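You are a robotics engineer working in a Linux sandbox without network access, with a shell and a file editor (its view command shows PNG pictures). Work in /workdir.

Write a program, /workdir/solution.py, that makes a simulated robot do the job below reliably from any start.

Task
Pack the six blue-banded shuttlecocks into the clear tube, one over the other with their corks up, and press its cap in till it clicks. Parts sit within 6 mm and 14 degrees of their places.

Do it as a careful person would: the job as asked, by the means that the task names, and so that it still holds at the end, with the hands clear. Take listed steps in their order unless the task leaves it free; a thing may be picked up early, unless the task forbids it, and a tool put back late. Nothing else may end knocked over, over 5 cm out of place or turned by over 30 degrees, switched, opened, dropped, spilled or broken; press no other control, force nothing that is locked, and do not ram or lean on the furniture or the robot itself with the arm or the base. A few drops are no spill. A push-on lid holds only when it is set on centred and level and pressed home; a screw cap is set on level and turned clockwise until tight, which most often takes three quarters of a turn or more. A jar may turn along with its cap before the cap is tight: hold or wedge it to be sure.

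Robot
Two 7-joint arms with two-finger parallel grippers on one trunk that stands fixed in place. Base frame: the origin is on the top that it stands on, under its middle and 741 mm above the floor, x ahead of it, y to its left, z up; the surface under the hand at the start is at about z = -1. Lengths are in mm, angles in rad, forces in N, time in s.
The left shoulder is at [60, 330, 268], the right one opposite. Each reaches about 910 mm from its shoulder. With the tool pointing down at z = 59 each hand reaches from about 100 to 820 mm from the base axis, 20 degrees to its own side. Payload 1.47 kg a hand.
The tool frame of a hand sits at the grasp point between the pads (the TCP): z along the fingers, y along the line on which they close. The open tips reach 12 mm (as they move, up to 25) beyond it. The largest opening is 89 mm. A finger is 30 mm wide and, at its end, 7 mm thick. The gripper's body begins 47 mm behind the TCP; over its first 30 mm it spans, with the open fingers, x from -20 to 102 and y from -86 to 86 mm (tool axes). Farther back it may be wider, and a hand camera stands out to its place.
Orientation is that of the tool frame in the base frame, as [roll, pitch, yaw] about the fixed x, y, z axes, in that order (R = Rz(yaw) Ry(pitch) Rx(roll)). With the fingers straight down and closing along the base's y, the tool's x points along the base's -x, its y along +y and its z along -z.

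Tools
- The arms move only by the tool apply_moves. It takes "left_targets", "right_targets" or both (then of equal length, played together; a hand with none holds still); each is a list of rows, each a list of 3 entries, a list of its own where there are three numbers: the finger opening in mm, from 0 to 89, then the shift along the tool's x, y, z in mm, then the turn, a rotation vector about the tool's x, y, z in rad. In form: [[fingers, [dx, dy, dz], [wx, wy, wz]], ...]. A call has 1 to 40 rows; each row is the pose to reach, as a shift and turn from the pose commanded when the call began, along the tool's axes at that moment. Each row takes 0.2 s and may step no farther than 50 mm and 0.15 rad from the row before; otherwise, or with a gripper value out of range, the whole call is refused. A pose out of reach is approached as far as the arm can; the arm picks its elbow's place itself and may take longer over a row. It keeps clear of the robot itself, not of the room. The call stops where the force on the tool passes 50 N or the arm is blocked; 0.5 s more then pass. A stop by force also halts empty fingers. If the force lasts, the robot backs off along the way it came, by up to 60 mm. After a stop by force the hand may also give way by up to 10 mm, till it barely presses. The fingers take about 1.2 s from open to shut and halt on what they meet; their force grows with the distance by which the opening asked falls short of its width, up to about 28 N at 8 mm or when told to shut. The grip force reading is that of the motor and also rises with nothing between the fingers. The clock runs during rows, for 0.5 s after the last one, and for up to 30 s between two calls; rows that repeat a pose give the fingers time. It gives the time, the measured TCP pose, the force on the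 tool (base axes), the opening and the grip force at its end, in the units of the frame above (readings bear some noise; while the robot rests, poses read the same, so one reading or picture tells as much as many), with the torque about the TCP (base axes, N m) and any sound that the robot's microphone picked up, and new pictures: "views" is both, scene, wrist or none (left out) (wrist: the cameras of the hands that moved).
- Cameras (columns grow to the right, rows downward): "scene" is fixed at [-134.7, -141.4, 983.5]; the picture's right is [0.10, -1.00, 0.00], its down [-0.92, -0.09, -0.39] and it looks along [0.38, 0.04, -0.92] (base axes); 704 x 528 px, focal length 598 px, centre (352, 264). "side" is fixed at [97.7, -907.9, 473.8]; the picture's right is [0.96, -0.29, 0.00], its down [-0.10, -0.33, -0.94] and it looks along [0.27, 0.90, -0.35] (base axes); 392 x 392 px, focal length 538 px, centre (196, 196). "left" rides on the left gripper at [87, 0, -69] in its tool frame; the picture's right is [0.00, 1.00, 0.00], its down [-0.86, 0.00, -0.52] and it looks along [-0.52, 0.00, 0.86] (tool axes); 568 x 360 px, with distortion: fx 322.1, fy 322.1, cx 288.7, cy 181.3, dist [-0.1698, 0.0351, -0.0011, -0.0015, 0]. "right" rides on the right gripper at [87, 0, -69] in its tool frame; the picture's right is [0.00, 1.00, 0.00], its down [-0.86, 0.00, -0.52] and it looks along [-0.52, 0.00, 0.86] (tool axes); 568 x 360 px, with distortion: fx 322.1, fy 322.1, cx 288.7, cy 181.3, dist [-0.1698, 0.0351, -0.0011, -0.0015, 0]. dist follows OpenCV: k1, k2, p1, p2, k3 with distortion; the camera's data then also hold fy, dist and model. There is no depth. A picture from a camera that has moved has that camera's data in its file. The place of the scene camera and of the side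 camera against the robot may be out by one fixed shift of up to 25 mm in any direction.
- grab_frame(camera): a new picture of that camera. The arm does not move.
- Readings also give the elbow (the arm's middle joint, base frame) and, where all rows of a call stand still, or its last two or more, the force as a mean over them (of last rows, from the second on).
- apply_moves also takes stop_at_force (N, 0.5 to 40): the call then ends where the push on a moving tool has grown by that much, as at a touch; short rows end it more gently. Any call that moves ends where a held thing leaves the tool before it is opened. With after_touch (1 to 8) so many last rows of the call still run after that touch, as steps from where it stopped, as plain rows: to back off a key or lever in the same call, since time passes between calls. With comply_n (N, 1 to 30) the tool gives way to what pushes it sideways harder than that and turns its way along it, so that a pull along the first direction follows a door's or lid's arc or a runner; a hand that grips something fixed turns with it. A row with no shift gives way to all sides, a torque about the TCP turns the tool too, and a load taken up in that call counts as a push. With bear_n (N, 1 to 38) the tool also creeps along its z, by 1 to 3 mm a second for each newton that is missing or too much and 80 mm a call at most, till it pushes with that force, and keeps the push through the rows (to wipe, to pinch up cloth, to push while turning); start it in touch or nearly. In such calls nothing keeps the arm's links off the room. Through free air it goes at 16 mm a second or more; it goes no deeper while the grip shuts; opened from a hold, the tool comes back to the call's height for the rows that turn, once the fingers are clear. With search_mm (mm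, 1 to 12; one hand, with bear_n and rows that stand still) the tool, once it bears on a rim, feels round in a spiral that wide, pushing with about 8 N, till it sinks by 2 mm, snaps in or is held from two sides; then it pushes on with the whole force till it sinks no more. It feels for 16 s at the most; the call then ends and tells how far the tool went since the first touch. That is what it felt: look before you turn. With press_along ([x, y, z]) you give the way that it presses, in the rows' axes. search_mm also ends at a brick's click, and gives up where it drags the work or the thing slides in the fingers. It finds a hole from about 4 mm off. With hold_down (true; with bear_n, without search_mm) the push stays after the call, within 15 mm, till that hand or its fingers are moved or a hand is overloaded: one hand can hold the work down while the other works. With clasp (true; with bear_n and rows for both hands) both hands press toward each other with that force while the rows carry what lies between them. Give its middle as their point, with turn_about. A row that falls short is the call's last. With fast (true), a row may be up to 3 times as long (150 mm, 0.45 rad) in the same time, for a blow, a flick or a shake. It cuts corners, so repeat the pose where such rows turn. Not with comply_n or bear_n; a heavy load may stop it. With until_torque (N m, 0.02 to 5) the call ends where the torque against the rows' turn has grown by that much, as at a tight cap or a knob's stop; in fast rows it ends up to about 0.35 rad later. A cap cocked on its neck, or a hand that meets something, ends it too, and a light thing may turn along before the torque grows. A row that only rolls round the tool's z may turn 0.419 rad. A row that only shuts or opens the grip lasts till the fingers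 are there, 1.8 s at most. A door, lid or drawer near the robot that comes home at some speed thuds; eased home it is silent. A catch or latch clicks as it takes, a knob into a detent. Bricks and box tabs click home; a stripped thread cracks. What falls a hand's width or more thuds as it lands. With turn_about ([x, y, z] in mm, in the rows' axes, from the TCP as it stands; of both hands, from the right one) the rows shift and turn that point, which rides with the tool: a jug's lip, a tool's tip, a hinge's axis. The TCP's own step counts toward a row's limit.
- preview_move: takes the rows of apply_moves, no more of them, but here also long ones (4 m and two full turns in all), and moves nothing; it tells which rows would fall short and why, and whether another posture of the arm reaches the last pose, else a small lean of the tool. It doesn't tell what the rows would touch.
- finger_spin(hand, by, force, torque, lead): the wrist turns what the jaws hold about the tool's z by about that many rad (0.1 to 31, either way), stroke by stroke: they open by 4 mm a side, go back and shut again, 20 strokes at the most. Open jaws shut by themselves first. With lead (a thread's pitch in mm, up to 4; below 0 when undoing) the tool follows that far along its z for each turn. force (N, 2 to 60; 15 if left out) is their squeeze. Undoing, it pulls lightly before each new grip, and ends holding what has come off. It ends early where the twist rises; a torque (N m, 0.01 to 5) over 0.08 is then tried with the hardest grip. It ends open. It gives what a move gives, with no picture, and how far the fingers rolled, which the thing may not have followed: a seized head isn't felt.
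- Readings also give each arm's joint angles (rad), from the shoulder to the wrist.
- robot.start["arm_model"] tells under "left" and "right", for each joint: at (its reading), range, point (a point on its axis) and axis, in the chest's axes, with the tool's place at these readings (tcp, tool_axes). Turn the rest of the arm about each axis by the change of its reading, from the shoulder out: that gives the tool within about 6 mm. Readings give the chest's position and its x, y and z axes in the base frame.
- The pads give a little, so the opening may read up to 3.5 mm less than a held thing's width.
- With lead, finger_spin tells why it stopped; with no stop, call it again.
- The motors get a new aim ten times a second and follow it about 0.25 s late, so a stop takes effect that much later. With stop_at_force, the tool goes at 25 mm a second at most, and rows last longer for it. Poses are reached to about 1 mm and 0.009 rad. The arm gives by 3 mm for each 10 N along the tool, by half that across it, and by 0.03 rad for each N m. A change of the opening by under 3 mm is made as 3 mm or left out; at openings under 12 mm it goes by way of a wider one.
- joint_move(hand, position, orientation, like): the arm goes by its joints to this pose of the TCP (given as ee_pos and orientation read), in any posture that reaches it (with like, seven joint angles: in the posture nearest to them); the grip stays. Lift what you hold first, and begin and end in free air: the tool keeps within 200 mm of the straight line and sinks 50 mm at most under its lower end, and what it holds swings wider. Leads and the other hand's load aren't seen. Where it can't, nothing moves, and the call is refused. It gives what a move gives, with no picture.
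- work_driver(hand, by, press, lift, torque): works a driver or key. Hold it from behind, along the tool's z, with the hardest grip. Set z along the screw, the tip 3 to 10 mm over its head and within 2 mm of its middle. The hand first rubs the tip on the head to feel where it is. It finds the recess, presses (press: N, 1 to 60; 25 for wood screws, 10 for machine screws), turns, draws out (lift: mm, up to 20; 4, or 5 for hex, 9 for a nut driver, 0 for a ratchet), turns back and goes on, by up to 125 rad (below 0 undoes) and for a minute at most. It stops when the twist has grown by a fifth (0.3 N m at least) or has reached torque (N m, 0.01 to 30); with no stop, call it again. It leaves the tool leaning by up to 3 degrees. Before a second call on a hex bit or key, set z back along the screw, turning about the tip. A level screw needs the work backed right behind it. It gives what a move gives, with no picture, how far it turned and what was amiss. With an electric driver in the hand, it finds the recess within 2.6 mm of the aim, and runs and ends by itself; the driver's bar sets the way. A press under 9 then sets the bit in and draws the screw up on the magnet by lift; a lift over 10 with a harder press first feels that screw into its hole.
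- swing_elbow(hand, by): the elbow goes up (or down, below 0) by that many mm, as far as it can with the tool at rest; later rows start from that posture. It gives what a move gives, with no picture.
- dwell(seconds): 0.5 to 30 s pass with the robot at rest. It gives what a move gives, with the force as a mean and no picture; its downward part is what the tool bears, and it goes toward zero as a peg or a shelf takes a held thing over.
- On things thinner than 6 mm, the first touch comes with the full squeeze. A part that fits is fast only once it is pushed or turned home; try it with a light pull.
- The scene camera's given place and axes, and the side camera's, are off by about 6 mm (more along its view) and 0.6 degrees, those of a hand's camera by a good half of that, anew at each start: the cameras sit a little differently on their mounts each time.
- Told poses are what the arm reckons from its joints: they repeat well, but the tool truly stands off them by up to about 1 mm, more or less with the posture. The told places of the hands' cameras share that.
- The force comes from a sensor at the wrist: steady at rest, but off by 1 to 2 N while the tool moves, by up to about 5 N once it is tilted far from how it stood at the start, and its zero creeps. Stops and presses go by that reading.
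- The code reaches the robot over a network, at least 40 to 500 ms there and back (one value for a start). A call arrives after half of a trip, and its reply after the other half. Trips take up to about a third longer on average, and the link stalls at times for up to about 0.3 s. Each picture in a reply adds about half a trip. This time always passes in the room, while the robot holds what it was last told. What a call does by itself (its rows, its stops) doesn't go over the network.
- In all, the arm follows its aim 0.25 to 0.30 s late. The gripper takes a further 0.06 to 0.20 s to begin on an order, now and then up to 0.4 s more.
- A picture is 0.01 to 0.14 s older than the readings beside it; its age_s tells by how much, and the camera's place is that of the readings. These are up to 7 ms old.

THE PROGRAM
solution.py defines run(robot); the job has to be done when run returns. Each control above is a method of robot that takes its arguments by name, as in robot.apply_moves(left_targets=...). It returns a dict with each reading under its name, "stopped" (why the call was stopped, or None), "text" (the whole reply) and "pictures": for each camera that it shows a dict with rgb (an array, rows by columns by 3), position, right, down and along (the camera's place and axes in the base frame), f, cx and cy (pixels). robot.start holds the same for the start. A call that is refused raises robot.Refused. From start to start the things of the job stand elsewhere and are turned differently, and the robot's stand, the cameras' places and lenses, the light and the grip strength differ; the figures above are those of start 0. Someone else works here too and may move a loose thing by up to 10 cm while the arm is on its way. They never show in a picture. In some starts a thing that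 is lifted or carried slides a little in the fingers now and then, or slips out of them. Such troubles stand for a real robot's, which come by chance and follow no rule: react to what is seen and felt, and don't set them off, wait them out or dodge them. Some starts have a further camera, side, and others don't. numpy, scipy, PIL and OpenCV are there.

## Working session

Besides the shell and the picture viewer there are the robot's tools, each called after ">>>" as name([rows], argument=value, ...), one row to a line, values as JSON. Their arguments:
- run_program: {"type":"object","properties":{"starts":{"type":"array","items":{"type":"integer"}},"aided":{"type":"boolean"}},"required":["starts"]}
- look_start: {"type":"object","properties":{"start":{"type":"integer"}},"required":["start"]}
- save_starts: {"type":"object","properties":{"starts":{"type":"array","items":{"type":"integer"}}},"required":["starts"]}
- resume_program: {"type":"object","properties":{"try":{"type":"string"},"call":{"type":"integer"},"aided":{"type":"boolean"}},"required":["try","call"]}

Start 0 reads:
time: 0.0
left_ee_pos: [316.9, 46.0, 390.1]
left_orientation: [3.14, 0.0, 3.14]
left_contact_force: [0.0, 0.0, 0.0]
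left_ft_torque: [0.0, 0.0, 0.0]
left_gripper_width: 88.8
left_grasp_force: 0.0
left_joint angles: [0.71, -0.302, 0.101, 1.881, 0.03, 1.56, -2.337]
left_elbow: [29.0, 350.0, 563.1]
right_ee_pos: [318.5, -227.7, 395.4]
right_orientation: [3.14, 0.002, 3.14]
right_contact_force: [0.0, 0.0, 0.0]
right_ft_torque: [0.0, 0.0, 0.0]
right_gripper_width: 88.8
right_grasp_force: 0.0
right_joint angles: [1.047, -0.724, -0.393, 2.108, -0.258, 1.71, -2.431]
right_elbow: [-2.0, -476.8, 520.0]
chest position: [0.2, -0.0, 268.0]
chest axes: [[1.0, -0.0005, 0.0], [0.0005, 1.0, 0.0], [0.0, 0.0, 1.0]]
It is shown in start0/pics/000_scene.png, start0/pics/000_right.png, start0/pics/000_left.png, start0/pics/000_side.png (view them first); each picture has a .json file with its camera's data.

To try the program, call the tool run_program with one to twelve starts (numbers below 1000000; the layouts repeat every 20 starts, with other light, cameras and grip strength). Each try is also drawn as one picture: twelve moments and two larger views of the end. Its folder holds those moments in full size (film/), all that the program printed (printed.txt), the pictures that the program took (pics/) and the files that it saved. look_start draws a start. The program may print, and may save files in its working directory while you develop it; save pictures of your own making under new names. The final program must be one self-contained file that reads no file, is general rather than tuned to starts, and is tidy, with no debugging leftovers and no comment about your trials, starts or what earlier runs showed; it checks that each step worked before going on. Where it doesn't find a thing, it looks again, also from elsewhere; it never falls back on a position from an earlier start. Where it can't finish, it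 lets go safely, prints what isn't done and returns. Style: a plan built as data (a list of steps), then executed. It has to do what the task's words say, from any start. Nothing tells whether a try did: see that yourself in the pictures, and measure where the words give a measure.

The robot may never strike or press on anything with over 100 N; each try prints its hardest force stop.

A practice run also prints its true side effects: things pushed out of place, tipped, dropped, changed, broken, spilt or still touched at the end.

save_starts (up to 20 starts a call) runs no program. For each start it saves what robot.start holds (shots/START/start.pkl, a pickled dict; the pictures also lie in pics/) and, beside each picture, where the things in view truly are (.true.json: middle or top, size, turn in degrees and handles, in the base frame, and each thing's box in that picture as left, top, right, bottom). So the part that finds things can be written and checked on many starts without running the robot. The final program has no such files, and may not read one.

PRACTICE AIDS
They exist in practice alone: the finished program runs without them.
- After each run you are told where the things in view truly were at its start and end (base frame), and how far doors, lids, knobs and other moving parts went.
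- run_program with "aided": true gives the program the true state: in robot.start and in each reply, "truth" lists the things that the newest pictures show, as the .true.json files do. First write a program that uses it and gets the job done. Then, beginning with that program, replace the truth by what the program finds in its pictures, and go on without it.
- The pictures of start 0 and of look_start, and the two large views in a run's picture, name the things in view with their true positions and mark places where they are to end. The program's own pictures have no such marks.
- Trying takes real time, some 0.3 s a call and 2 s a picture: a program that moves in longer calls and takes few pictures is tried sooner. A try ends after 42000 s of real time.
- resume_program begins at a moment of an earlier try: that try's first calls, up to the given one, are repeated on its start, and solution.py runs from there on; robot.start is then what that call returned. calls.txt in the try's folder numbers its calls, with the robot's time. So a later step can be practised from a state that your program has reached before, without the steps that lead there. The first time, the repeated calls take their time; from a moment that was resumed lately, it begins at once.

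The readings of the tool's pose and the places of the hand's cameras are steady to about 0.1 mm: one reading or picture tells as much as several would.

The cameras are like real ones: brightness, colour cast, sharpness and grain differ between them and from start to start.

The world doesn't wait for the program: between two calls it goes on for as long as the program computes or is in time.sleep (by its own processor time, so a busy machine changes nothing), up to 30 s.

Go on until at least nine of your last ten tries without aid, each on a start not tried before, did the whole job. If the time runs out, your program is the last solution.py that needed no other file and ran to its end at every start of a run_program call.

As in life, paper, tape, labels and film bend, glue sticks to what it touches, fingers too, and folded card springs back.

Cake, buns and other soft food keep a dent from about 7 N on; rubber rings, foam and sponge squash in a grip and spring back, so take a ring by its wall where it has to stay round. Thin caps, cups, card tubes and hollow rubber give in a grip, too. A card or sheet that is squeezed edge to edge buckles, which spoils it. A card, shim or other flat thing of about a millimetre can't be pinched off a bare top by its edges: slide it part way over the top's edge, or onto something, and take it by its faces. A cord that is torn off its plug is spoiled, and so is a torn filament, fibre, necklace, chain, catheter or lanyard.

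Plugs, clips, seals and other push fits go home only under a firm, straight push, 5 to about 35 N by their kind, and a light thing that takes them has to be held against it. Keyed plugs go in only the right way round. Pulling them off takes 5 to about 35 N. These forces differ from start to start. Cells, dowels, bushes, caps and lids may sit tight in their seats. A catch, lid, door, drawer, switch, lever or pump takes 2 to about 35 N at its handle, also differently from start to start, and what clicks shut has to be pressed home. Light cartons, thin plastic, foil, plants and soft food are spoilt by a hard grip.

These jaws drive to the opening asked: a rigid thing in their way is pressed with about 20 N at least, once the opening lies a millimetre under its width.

```bash
cd /workdir && ls -laR . | head -50 && cat start0/pics/*.json && nproc && free -g && python3 -V
```

```text
.:
total 16
drwxr-xr-x  4 agent agent 4096 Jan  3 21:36 .
drwxr-xr-x 22 root  root  4096 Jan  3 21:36 ..
drwxr-xr-x  2 agent agent 4096 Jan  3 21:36 pics
drwxr-xr-x  3 agent agent 4096 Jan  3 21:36 start0

./pics:
total 8
drwxr-xr-x 2 agent agent 4096 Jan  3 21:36 .
drwxr-xr-x 4 agent agent 4096 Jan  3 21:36 ..

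./start0:
total 12
drwxr-xr-x 3 agent agent 4096 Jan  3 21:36 .
drwxr-xr-x 4 agent agent 4096 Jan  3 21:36 ..
drwxr-xr-x 2 agent agent 4096 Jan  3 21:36 pics

./start0/pics:
total 1304
drwxr-xr-x 2 agent agent   4096 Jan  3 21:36 .
drwxr-xr-x 3 agent agent   4096 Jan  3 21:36 ..
-rw-r--r-- 1 agent agent    271 Jan  1  1970 000_left.json
-rw-r--r-- 1 agent agent 278203 Jan  1  1970 000_left.png
-rw-r--r-- 1 agent agent    273 Jan  1  1970 000_right.json
-rw-r--r-- 1 agent agent 224474 Jan  1  1970 000_right.png
-rw-r--r-- 1 agent agent    195 Jan  1  1970 000_scene.json
-rw-r--r-- 1 agent agent 564532 Jan  1  1970 000_scene.png
-rw-r--r-- 1 agent agent    195 Jan  1  1970 000_side.json
-rw-r--r-- 1 agent agent 238623 Jan  1  1970 000_side.png
{"position": [229.3, 45.3, 459.0], "right": [0.0032, 1.0, 0.0012], "down": [0.8573, -0.0034, 0.5148], "along": [0.5148, -0.0006, -0.8573], "f": 322.1, "cx": 288.7, "cy": 181.3, "fy": 322.1, "dist": [-0.1698, 0.0351, -0.0011, -0.0015, 0], "model": "radial", "age_s": 0.14}{"position": [233.1, -226.5, 464.5], "right": [0.0022, 1.0, 0.0028], "down": [0.8564, -0.0033, 0.5165], "along": [0.5165, 0.0013, -0.8564], "f": 322.1, "cx": 288.7, "cy": 181.3, "fy": 322.1, "dist": [-0.1698, 0.0351, -0.0011, -0.0015, 0], "model": "radial", "age_s": 0.103}{"position": [-134.7, -141.4, 983.5], "right": [0.0954, -0.9954, 0.0], "down": [-0.9184, -0.088, -0.3857], "along": [0.384, 0.0368, -0.9226], "f": 598.3, "cx": 352.0, "cy": 264.0, "age_s": 0.117}{"position": [97.7, -907.9, 473.8], "right": [0.9575, -0.2883, 0.0], "down": [-0.1003, -0.3332, -0.9375], "along": [0.2703, 0.8977, -0.3479], "f": 538.5, "cx": 196.0, "cy": 196.0, "age_s": 0.106}2
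               total        used        free      shared  buff/cache   available
Mem:               3           0           3           0           0           3
Swap:              0           0           0
Python 3.13.15
```

View /workdir/start0/pics/000_scene.png

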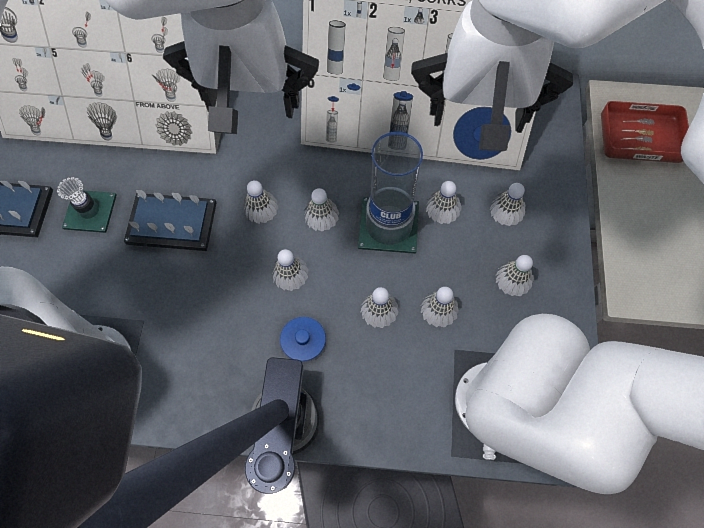

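View /workdir/start0/pics/000_right.png

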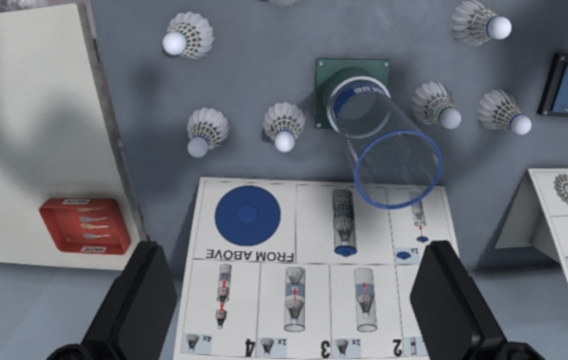

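View /workdir/start0/pics/000_left.png

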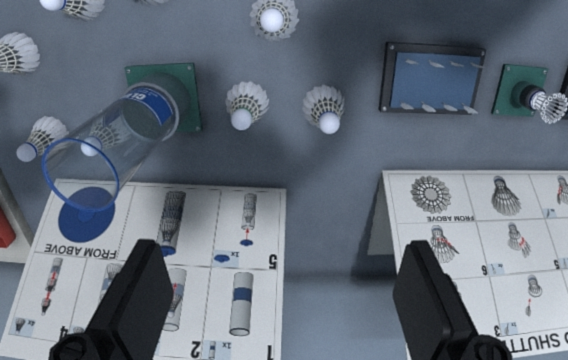

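View /workdir/start0/pics/000_side.png

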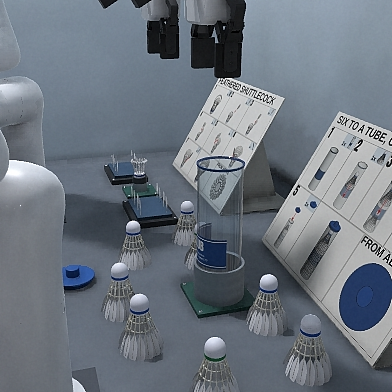

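>>> save_starts(starts=[0,1,2,3,4,5,6,7,8,9,10,11,12,13,14,15,16,17,18,19])

```text
shots/0: start.pkl, 
shots/1: start.pkl, 
shots/2: start.pkl, 
shots/3: start.pkl, 
shots/4: start.pkl, 
shots/5: start.pkl, 
shots/6: start.pkl, 
shots/7: start.pkl, 
shots/8: start.pkl, 
shots/9: start.pkl, 
shots/10: start.pkl, 
shots/11: start.pkl, 
shots/12: start.pkl, 
shots/13: start.pkl, 
shots/14: start.pkl, 
shots/15: start.pkl, 
shots/16: start.pkl, 
shots/17: start.pkl, 
shots/18: start.pkl, 
shots/19: start.pkl, 
```

>>> look_start(start=1)

```text
time: 0.0
left_ee_pos: [383.1, 81.3, 430.5]
left_orientation: [3.141, 0.0, -3.141]
left_contact_force: [0.0, 0.0, 0.0]
left_ft_torque: [0.0, 0.0, 0.0]
left_gripper_width: 88.7
left_grasp_force: 0.1
left_joint angles: [0.681, -0.182, -0.021, 1.651, -0.003, 1.672, -2.482]
left_elbow: [59.8, 332.1, 566.1]
right_ee_pos: [327.1, -215.0, 441.0]
right_orientation: [3.142, 0.0, -3.141]
right_contact_force: [0.0, 0.0, 0.0]
right_ft_torque: [0.0, 0.0, 0.0]
right_gripper_width: 88.7
right_grasp_force: 0.0
right_joint angles: [1.175, -0.642, -0.44, 1.909, -0.265, 1.819, -2.395]
right_elbow: [27.8, -464.9, 531.0]
chest position: [-0.1, -0.1, 268.0]
chest axes: [[1.0, 0.0002, 0.0], [-0.0002, 1.0, 0.0], [0.0, 0.0, 1.0]]
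pictures: runs/002_start1/pics/000_scene.png, runs/002_start1/pics/000_right.png, runs/002_start1/pics/000_left.png, runs/002_start1/pics/000_side.png
```

```bash
cd /workdir && ls -R shots/0 shots/1 runs; cat shots/0/pics/*scene*.true.json; echo; python3 -c "
import pickle
d=pickle.load(open('shots/0/start.pkl','rb'))
for k,v in d.items():
    if k=='pictures':
        for c,p in v.items(): print(c,{a:(b if a!='rgb' else b.shape) for a,b in p.items()})
    else: print(k,v)
"
```

```text
runs:
002_start1

runs/002_start1:
pics

runs/002_start1/pics:
000_left.json
000_left.png
000_right.json
000_right.png
000_scene.json
000_scene.png
000_side.json
000_side.png

shots/0:
pics
start.pkl

shots/0/pics:
000_left.json
000_left.png
000_right.json
000_right.png
000_scene.json
000_scene.png
000_side.json
000_side.png

shots/1:
pics
start.pkl

shots/1/pics:
000_left.json
000_left.png
000_right.json
000_right.png
000_scene.json
000_scene.png
000_side.json
000_side.png

stopped None
text time: 0.0
left_ee_pos: [316.9, 46.0, 390.1]
left_orientation: [3.14, 0.0, 3.14]
left_contact_force: [0.0, 0.0, 0.0]
left_ft_torque: [0.0, 0.0, 0.0]
left_gripper_width: 88.8
left_grasp_force: 0.0
left_joint angles: [0.71, -0.302, 0.101, 1.881, 0.03, 1.56, -2.337]
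left_elbow: [29.0, 350.0, 563.1]
right_ee_pos: [318.5, -227.7, 395.4]
right_orientation: [3.14, 0.002, 3.14]
right_contact_force: [0.0, 0.0, 0.0]
right_ft_torque: [0.0, 0.0, 0.0]
right_gripper_width: 88.8
right_grasp_force: 0.0
right_joint angles: [1.047, -0.724, -0.393, 2.108, -0.258, 1.71, -2.431]
right_elbow: [-2.0, -476.8, 520.0]
chest position: [0.2, -0.0, 268.0]
chest axes: [[1.0, -0.0005, 0.0], [0.0005, 1.0, 0.0], [0.0, 0.0, 1.0]]
time 0.0
left_ee_pos [316.9, 46.0, 390.1]
left_orientation [3.14, 0.0, 3.14]
left_contact_force [0.0, 0.0, 0.0]
left_ft_torque [0.0, 0.0, 0.0]
left_gripper_width 88.8
left_grasp_force 0.0
left_joint angles [0.71, -0.302, 0.101, 1.881, 0.03, 1.56, -2.337]
left_elbow [29.0, 350.0, 563.1]
right_ee_pos [318.5, -227.7, 395.4]
right_orientation [3.14, 0.002, 3.14]
right_contact_force [0.0, 0.0, 0.0]
right_ft_torque [0.0, 0.0, 0.0]
right_gripper_width 88.8
right_grasp_force 0.0
right_joint angles [1.047, -0.724, -0.393, 2.108, -0.258, 1.71, -2.431]
right_elbow [-2.0, -476.8, 520.0]
chest position [0.2, -0.0, 268.0]
chest axes [[1.0, -0.0005, 0.0], [0.0005, 1.0, 0.0], [0.0, 0.0, 1.0]]
scene {'position': array([-134.7, -141.4,  983.5]), 'right': array([ 0.0954, -0.9954,  0.    ]), 'down': array([-0.9184, -0.088 , -0.3857]), 'along': array([ 0.384 ,  0.0368, -0.9226]), 'f': 598.3, 'cx': 352.0, 'cy': 264.0, 'age_s': 0.117, 'rgb': (528, 704, 3)}
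right {'position': array([ 233.1, -226.5,  464.5]), 'right': array([0.0022, 1.    , 0.0028]), 'down': array([ 0.8564, -0.0033,  0.5165]), 'along': array([ 0.5165,  0.0013, -0.8564]), 'f': 322.1, 'cx': 288.7, 'cy': 181.3, 'fy': 322.1, 'dist': array([-0.1698,  0.0351, -0.0011, -0.0015,  0.    ]), 'model': 'radial', 'age_s': 0.103, 'rgb': (360, 568, 3)}
left {'position': array([229.3,  45.3, 459. ]), 'right': array([0.0032, 1.    , 0.0012]), 'down': array([ 0.8573, -0.0034,  0.5148]), 'along': array([ 5.148e-01, -6.000e-04, -8.573e-01]), 'f': 322.1, 'cx': 288.7, 'cy': 181.3, 'fy': 322.1, 'dist': array([-0.1698,  0.0351, -0.0011, -0.0015,  0.    ]), 'model': 'radial', 'age_s': 0.14, 'rgb': (360, 568, 3)}
side {'position': array([  97.7, -907.9,  473.8]), 'right': array([ 0.9575, -0.2883,  0.    ]), 'down': array([-0.1003, -0.3332, -0.9375]), 'along': array([ 0.2703,  0.8977, -0.3479]), 'f': 538.5, 'cx': 196.0, 'cy': 196.0, 'age_s': 0.106, 'rgb': (392, 392, 3)}
arm_model {'left': {'at': [0.70983, -0.30142, 0.1014, 1.88164, 0.02967, 1.56085, -2.33682], 'range': [[-3.05433, 3.05433], [-2.02458, 2.05949], [-3.05433, 3.05433], [-0.05236, 3.15905], [-3.05433, 3.05433], [-1.65806, 3.10669], [-3.05433, 3.05433]], 'point': [[60.0, 330.0, 0.0], [60.0, 330.0, 0.0], [-6.0, 386.7, 279.8], [28.4, 350.2, 295.3], [264.3, 100.8, 369.1], [264.3, 100.8, 369.1], [316.9, 46.0, 272.0]], 'axis': [[0.0, 0.0, -1.0], [0.6517, 0.7584, 0.0], [0.2252, -0.1935, -0.9549], [0.7217, 0.6916, 0.03], [-0.6921, 0.7217, 0.0109], [0.7218, 0.6921, 0.0003], [0.0004, -0.0009, 1.0]], 'slides': [False, False, False, False, False, False, False], 'tcp': [316.8, 46.1, 122.2], 'tool_axes': [[-1.0, 0.0015, 0.0004], [0.0015, 1.0, 0.0009], [-0.0004, 0.0009, -1.0]]}, 'right': {'at': [1.04755, -0.72379, -0.39218, 2.10923, -0.25761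, 1.71025, -2.43089], 'range': [[-3.05433, 3.05433], [-2.02458, 2.05949], [-3.05433, 3.05433], [-0.05236, 3.15905], [-3.05433, 3.05433], [-1.65806, 3.10669], [-3.05433, 3.05433]], 'point': [[60.0, -330.0, 0.0], [60.0, -330.0, 0.0], [-37.0, -498.1, 219.6], [-1.4, -476.6, 251.7], [260.7, -277.6, 374.2], [260.7, -277.6, 374.2], [318.4, -227.9, 277.4]], 'axis': [[0.0, 0.0, 1.0], [-0.8662, 0.4998, 0.0], [-0.331, -0.5736, 0.7493], [-0.6573, 0.7099, 0.2531], [0.751, 0.645, 0.1412], [-0.6516, 0.7585, 0.0009], [0.0011, 0.0022, -1.0]], 'slides': [False, False, False, False, False, False, False], 'tcp': [318.6, -227.6, 127.6], 'tool_axes': [[-1.0, 0.0009, -0.0011], [0.0009, 1.0, 0.0022], [0.0011, 0.0022, -1.0]]}}cat: 'shots/0/pics/*scene*.true.json': No such file or directory
```

View /workdir/runs/002_start1/pics/000_scene.png

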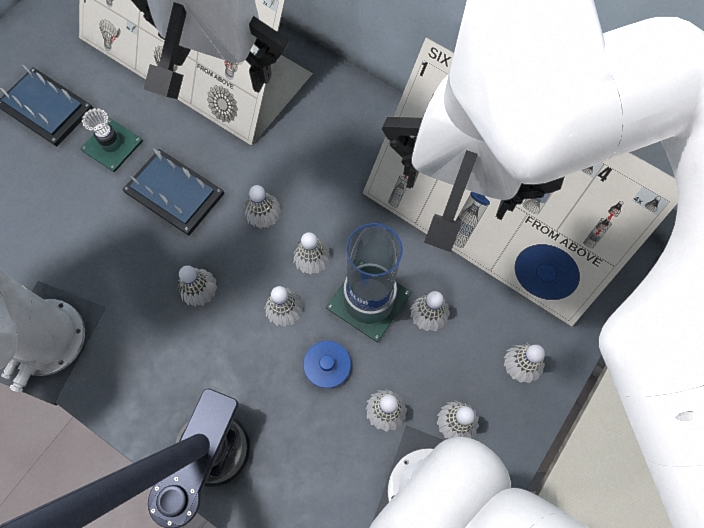

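View /workdir/runs/002_start1/pics/000_side.png

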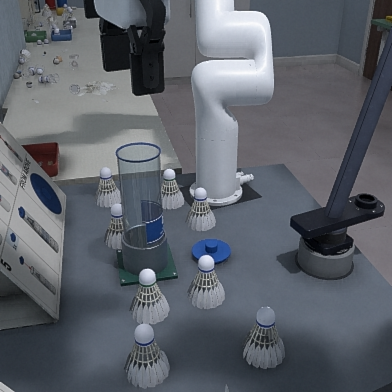

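```bash
cd /workdir && find . -name "*true*" | head; mkdir -p tmp; python3 -c "
import pickle,numpy as np,cv2
S=[pickle.load(open(f'shots/{i}/start.pkl','rb')) for i in range(20)]
for i,d in enumerate(S):
    print(i,list(d['pictures']),d['left_ee_pos'],d['right_ee_pos'],d['pictures']['scene']['position'],d['pictures']['scene']['f'],d['pictures']['scene']['rgb'].shape,d['pictures']['right']['f'],d['pictures']['right']['rgb'].shape,d['pictures']['right']['dist'], d['pictures'].get('side',{}).get('position'))
for k in range(5):
    ims=[S[i]['pictures']['scene']['rgb'] for i in range(4*k,4*k+4)]
    ims=[cv2.resize(a,(704,528)) for a in ims]
    m=np.vstack([np.hstack(ims[:2]),np.hstack(ims[2:])])
    cv2.imwrite(f'tmp/sc{k}.png',m[...,::-1])
"
```

```text
0 ['scene', 'right', 'left', 'side'] [316.9, 46.0, 390.1] [318.5, -227.7, 395.4] [-134.7 -141.4  983.5] 598.3 (528, 704, 3) 322.1 (360, 568, 3) [-0.1698  0.0351 -0.0011 -0.0015  0.    ] [  97.7 -907.9  473.8]
1 ['scene', 'right', 'left', 'side'] [383.1, 81.3, 430.5] [327.1, -215.0, 441.0] [  -3.8 -218.1 1020.5] 639.2 (528, 704, 3) 322.1 (360, 568, 3) [-0.1698  0.0351 -0.0011 -0.0015  0.    ] [522.9 557.5 562.5]
2 ['scene', 'right', 'left', 'side'] [319.3, 26.8, 409.0] [311.6, -237.2, 424.0] [ 55.4 111.3 962.9] 566.2 (528, 704, 3) 322.1 (360, 568, 3) [-0.1698  0.0351 -0.0011 -0.0015  0.    ] [ 384.4 -819.4  496.7]
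3 ['scene', 'right', 'left', 'side'] [367.3, 281.3, 364.4] [390.3, -32.4, 421.8] [-4.0000e+00 -2.0000e-01  1.0674e+03] 636.1 (528, 704, 3) 322.1 (360, 568, 3) [-0.1698  0.0351 -0.0011 -0.0015  0.    ] [ 315.4 -820.8  432.5]
4 ['scene', 'right', 'left', 'side'] [377.9, 102.0, 412.5] [341.9, -191.3, 363.3] [-81.6  44.  989.3] 725.3 (528, 704, 3) 322.1 (360, 568, 3) [-0.1698  0.0351 -0.0011 -0.0015  0.    ] [ 121.2 -877.8  522.8]
5 ['scene', 'right', 'left', 'side'] [391.4, 4.9, 410.9] [444.7, -480.1, 423.0] [ -95.7   93.8 1052.3] 604.0 (528, 704, 3) 322.1 (360, 568, 3) [-0.1698  0.0351 -0.0011 -0.0015  0.    ] [  469.1 -1282.2   636.9]
6 ['scene', 'right', 'left', 'side'] [462.9, 3.6, 335.2] [370.6, -400.8, 368.1] [ -26.9   13.9 1007.5] 445.5 (528, 704, 3) 322.1 (360, 568, 3) [-0.1698  0.0351 -0.0011 -0.0015  0.    ] [609.4 490.  424.8]
7 ['scene', 'right', 'left', 'side'] [319.1, 32.3, 380.9] [353.6, -298.4, 357.8] [-153.4 -250.6  980. ] 680.7 (528, 704, 3) 322.1 (360, 568, 3) [-0.1698  0.0351 -0.0011 -0.0015  0.    ] [ 274.6 -888.6  524.1]
8 ['scene', 'right', 'left', 'side'] [389.0, -43.6, 308.9] [329.7, -511.7, 416.4] [ -53.2   28.9 1049.9] 685.1 (528, 704, 3) 322.1 (360, 568, 3) [-0.1698  0.0351 -0.0011 -0.0015  0.    ] [-836.9 -900.1  524.8]
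9 ['scene', 'right', 'left', 'side'] [358.2, 158.9, 359.7] [364.3, -144.3, 401.6] [  51.7   -6.9 1067.9] 628.6 (528, 704, 3) 322.1 (360, 568, 3) [-0.1698  0.0351 -0.0011 -0.0015  0.    ] [ 235.4 -839.1  518.3]
10 ['scene', 'right', 'left', 'side'] [377.9, 103.5, 333.9] [332.8, -206.1, 424.5] [   7.7   35.1 1055.5] 671.9 (528, 704, 3) 322.1 (360, 568, 3) [-0.1698  0.0351 -0.0011 -0.0015  0.    ] [ 645.8 -775.8  414.8]
11 ['scene', 'right', 'left', 'side'] [338.3, 198.5, 373.5] [372.8, -120.9, 384.2] [  55.5    6.3 1035.5] 725.3 (528, 704, 3) 322.1 (360, 568, 3) [-0.1698  0.0351 -0.0011 -0.0015  0.    ] [ 422.4 -794.9  414.4]
12 ['scene', 'right', 'left', 'side'] [367.3, 136.1, 438.0] [361.0, -152.3, 409.6] [ -41.6  -79.9 1010.9] 725.3 (528, 704, 3) 322.1 (360, 568, 3) [-0.1698  0.0351 -0.0011 -0.0015  0.    ] [169.8 705.4 497.9]
13 ['scene', 'right', 'left', 'side'] [315.8, -55.3, 373.9] [378.5, -534.2, 342.3] [ -21.9  -47.1 1013.1] 625.0 (528, 704, 3) 322.1 (360, 568, 3) [-0.1698  0.0351 -0.0011 -0.0015  0.    ] [ 111.3 -995.3  404.1]
14 ['scene', 'right', 'left', 'side'] [406.1, 221.2, 390.5] [359.0, -156.5, 353.5] [ 409.8  -20.9 1040.2] 615.4 (528, 704, 3) 322.1 (360, 568, 3) [-0.1698  0.0351 -0.0011 -0.0015  0.    ] [-418.7  445.8 1105.7]
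15 ['scene', 'right', 'left', 'side'] [369.8, 129.7, 414.1] [339.4, -195.4, 425.5] [ -17.1   13.  1031.1] 573.8 (528, 704, 3) 322.1 (360, 568, 3) [-0.1698  0.0351 -0.0011 -0.0015  0.    ] [ 420.1 -802.5  480.1]
16 ['scene', 'right', 'left', 'side'] [340.8, 193.2, 371.4] [363.2, -146.5, 415.4] [ -54.4   96.7 1016.7] 725.3 (528, 704, 3) 322.1 (360, 568, 3) [-0.1698  0.0351 -0.0011 -0.0015  0.    ] [  -5.7 -829.8  378.8]
17 ['scene', 'right', 'left', 'side'] [391.4, 0.7, 396.5] [380.9, -405.0, 334.6] [ 134.5    9.5 1039.6] 667.8 (528, 704, 3) 322.1 (360, 568, 3) [-0.1698  0.0351 -0.0011 -0.0015  0.    ] [-288.9  450.5 1166.5]
18 ['scene', 'right', 'left', 'side'] [358.8, 156.5, 375.0] [354.8, -165.2, 351.8] [  64.  -133.3 1059.9] 575.6 (528, 704, 3) 322.1 (360, 568, 3) [-0.1698  0.0351 -0.0011 -0.0015  0.    ] [452.2 720.6 490.5]
19 ['scene', 'right', 'left', 'side'] [391.5, 13.8, 433.1] [366.2, -492.8, 400.7] [  23.7   42.1 1032. ] 685.2 (528, 704, 3) 322.1 (360, 568, 3) [-0.1698  0.0351 -0.0011 -0.0015  0.    ] [ 249.6 -935.4  548. ]
```

View /workdir/tmp/sc0.png

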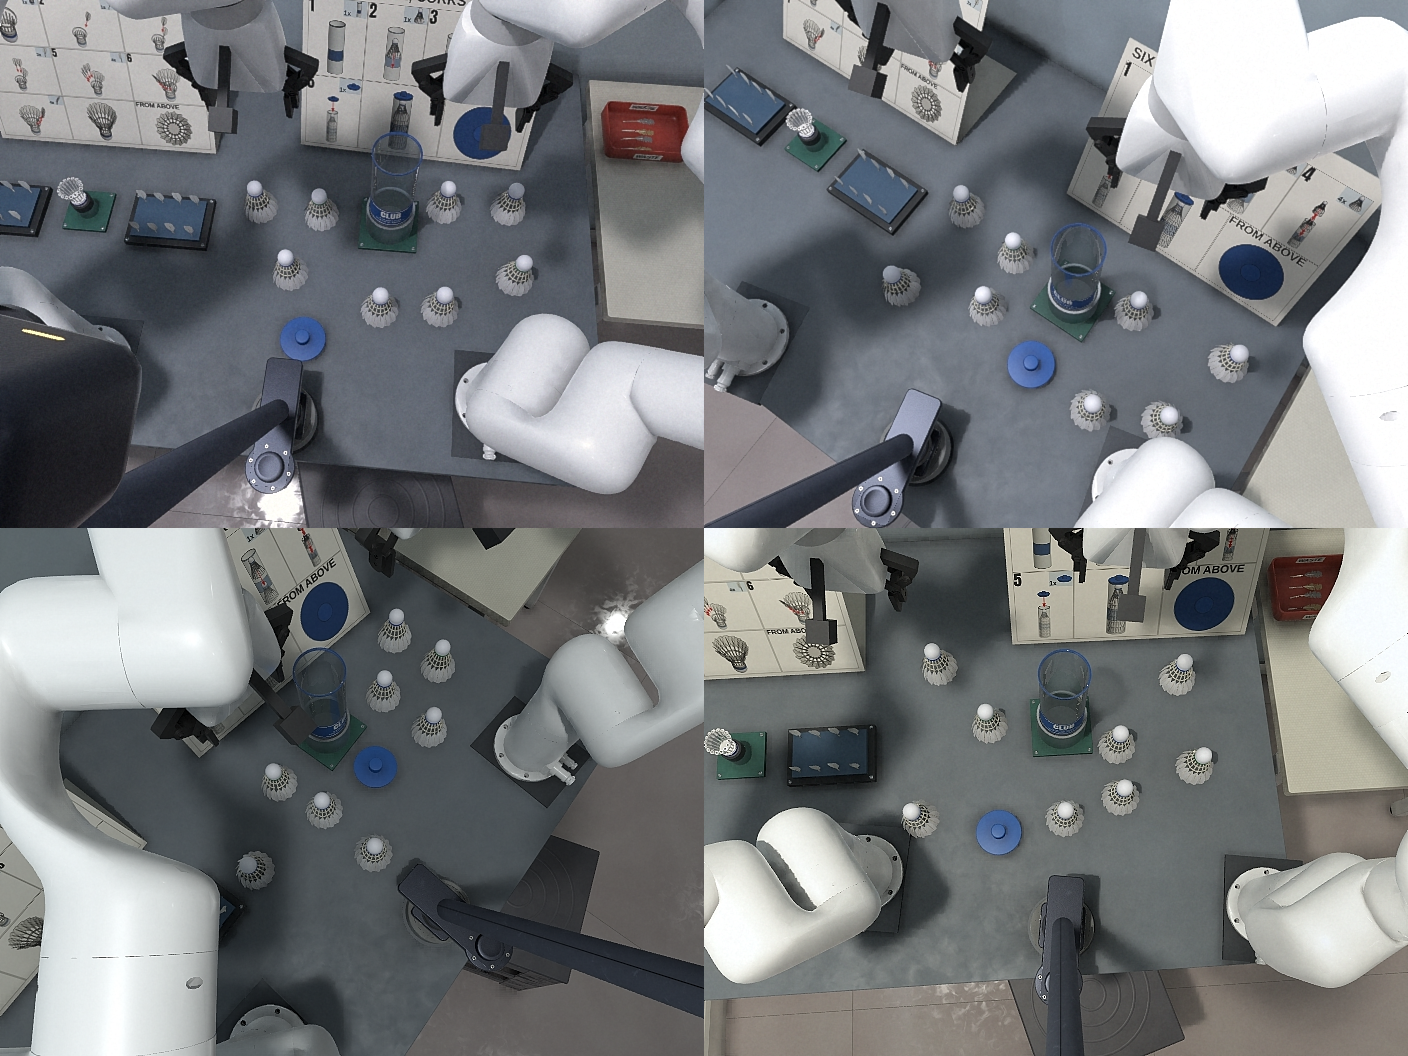

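View /workdir/tmp/sc1.png

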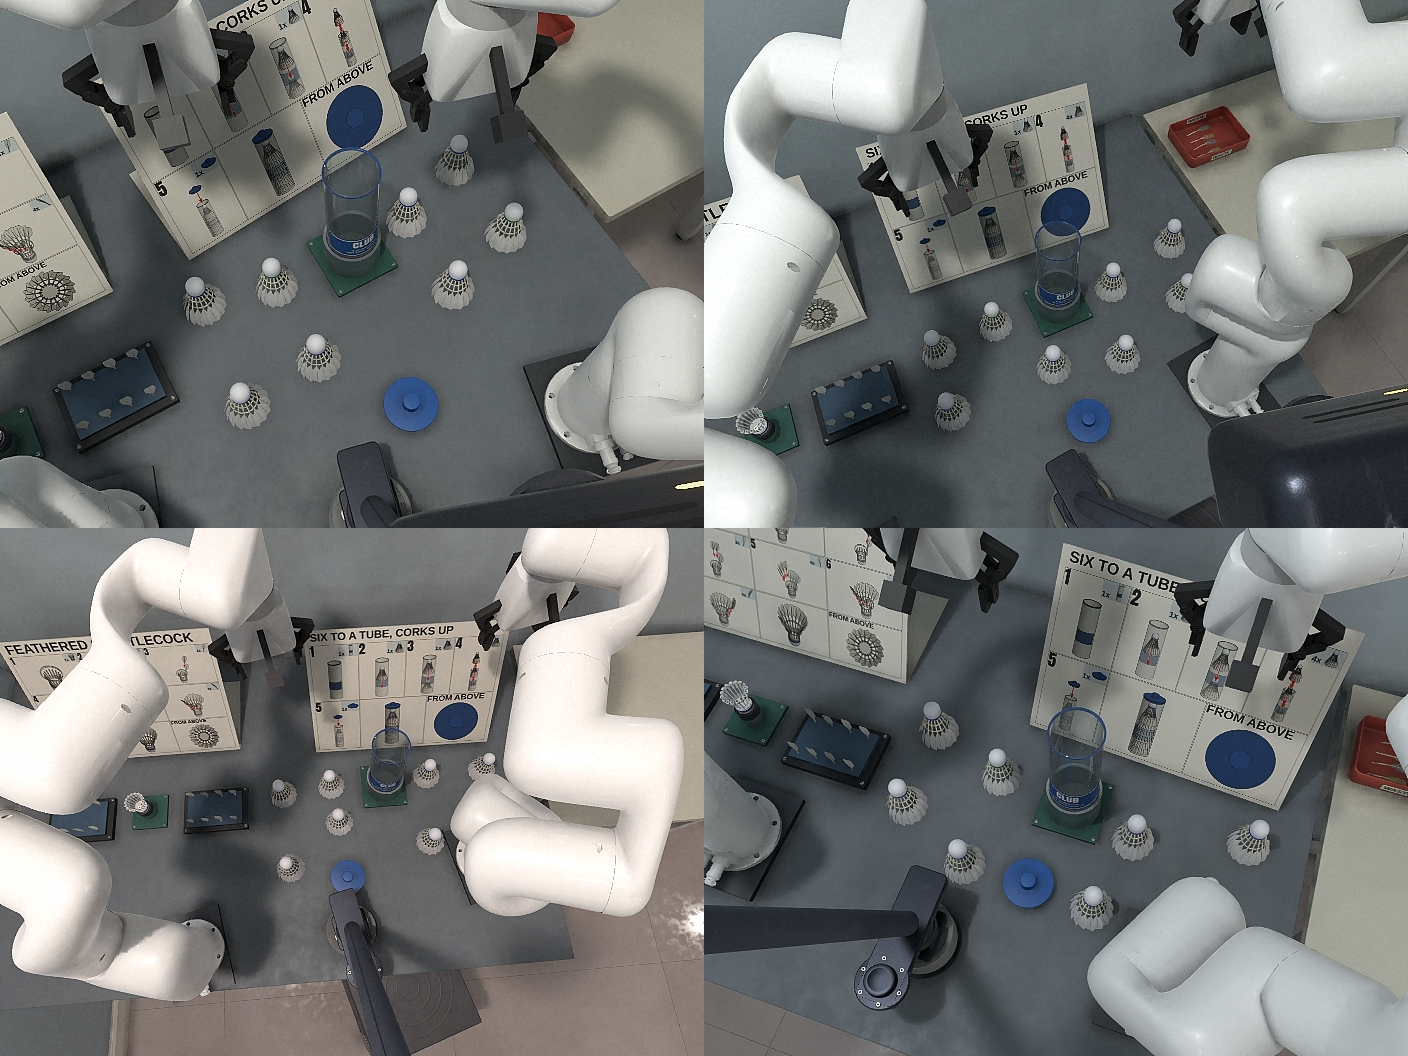

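View /workdir/tmp/sc2.png

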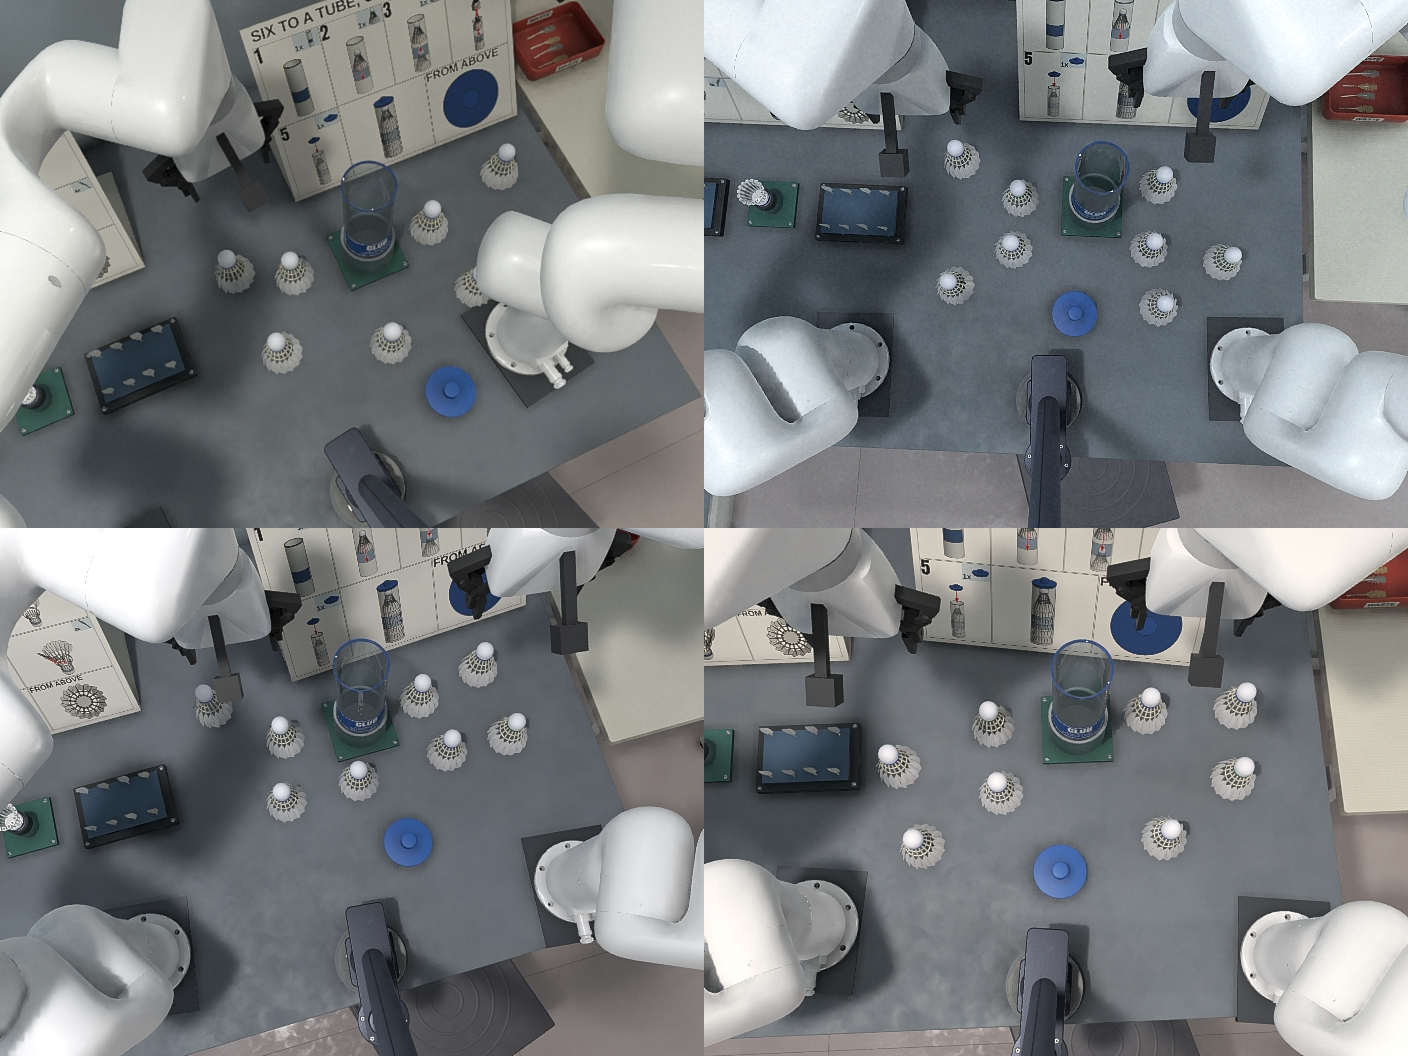

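View /workdir/tmp/sc3.png

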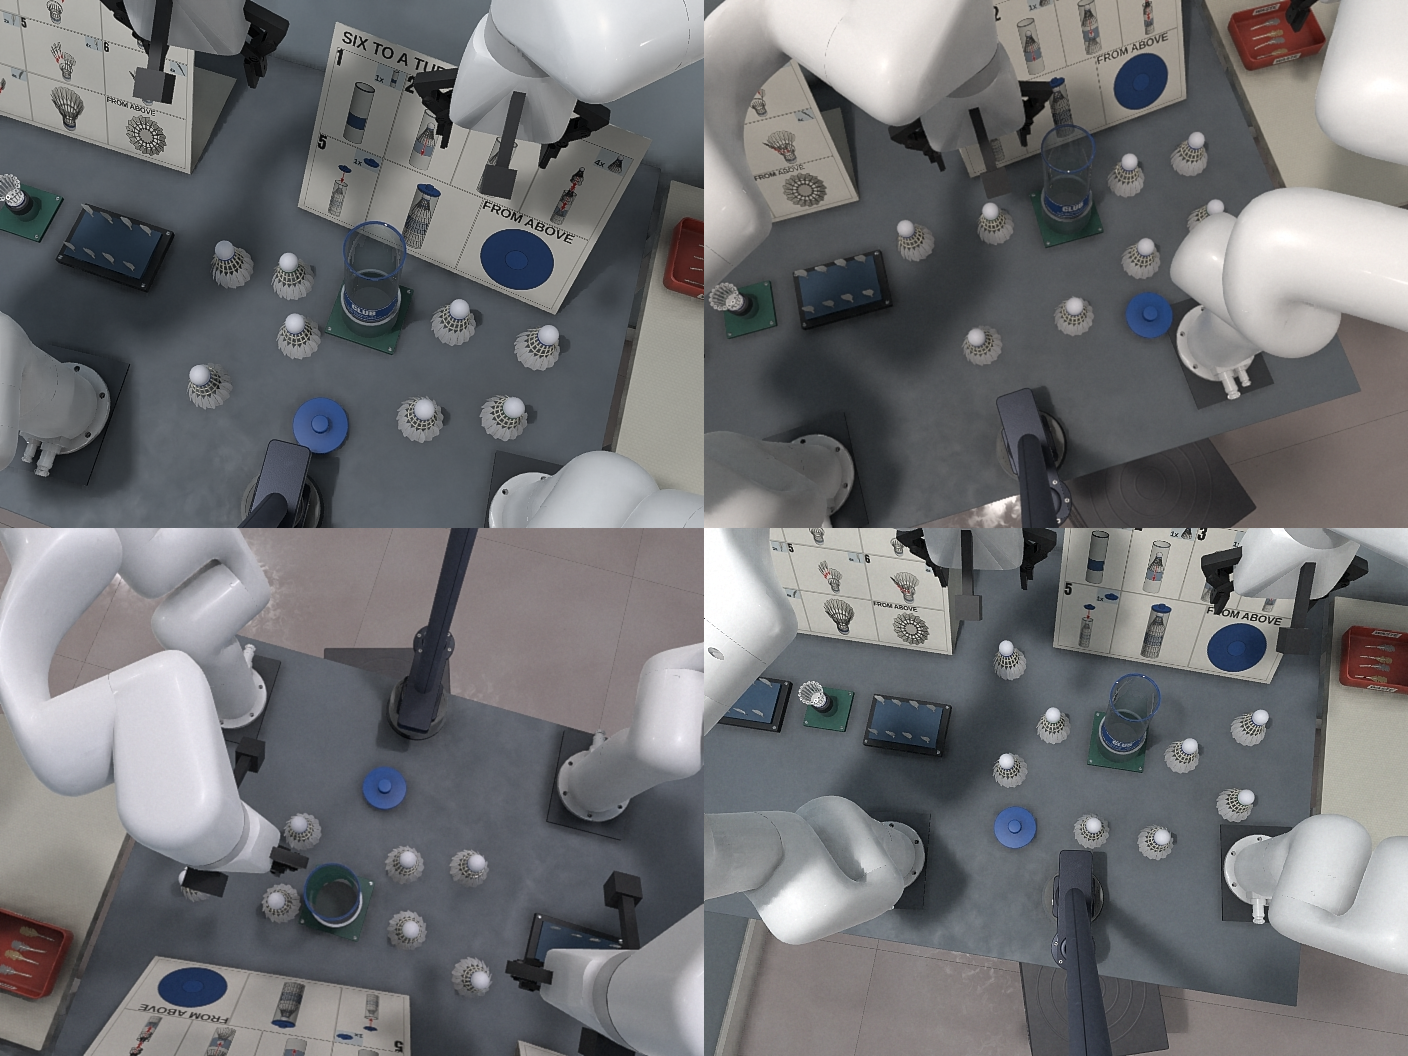

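View /workdir/tmp/sc4.png

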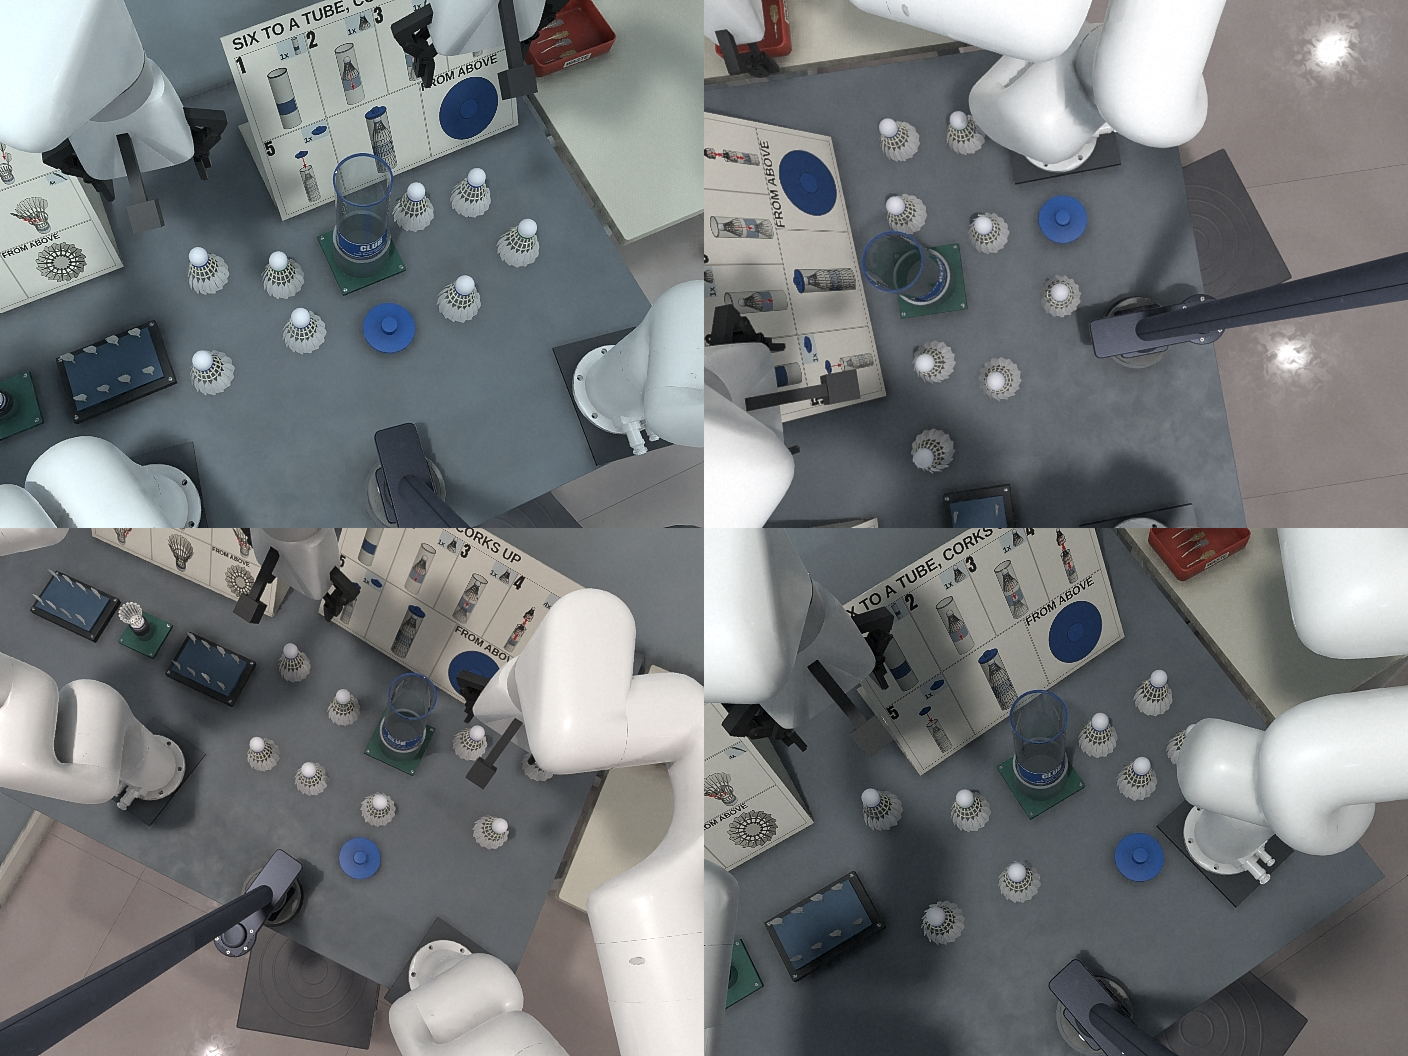

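```bash
cd /workdir && python3 -c "
import pickle,numpy as np,cv2
S=[pickle.load(open(f'shots/{i}/start.pkl','rb')) for i in range(20)]
ims=[S[i]['pictures']['side']['rgb'] for i in range(20)]
print(set(a.shape for a in ims))
m=np.vstack([np.hstack(ims[4*k:4*k+4]) for k in range(3)])
cv2.imwrite('tmp/side.png',m[...,::-1])
a=S[1]['pictures']['side']['rgb'][130:392,70:310]
cv2.imwrite('tmp/a.png',cv2.resize(a,None,fx=4,fy=4,interpolation=cv2.INTER_CUBIC)[...,::-1])
"
cat > solution.py <<'E'
def run(robot):
    print(robot.start.keys())
    print(robot.start.get('truth'))
    r=robot.grab_frame(camera='scene')
    print(r.keys()); print(r['text']); print(r.get('truth'))
    print([a for a in dir(robot) if not a.startswith('_')])
E
```

```text
{(392, 392, 3)}
```

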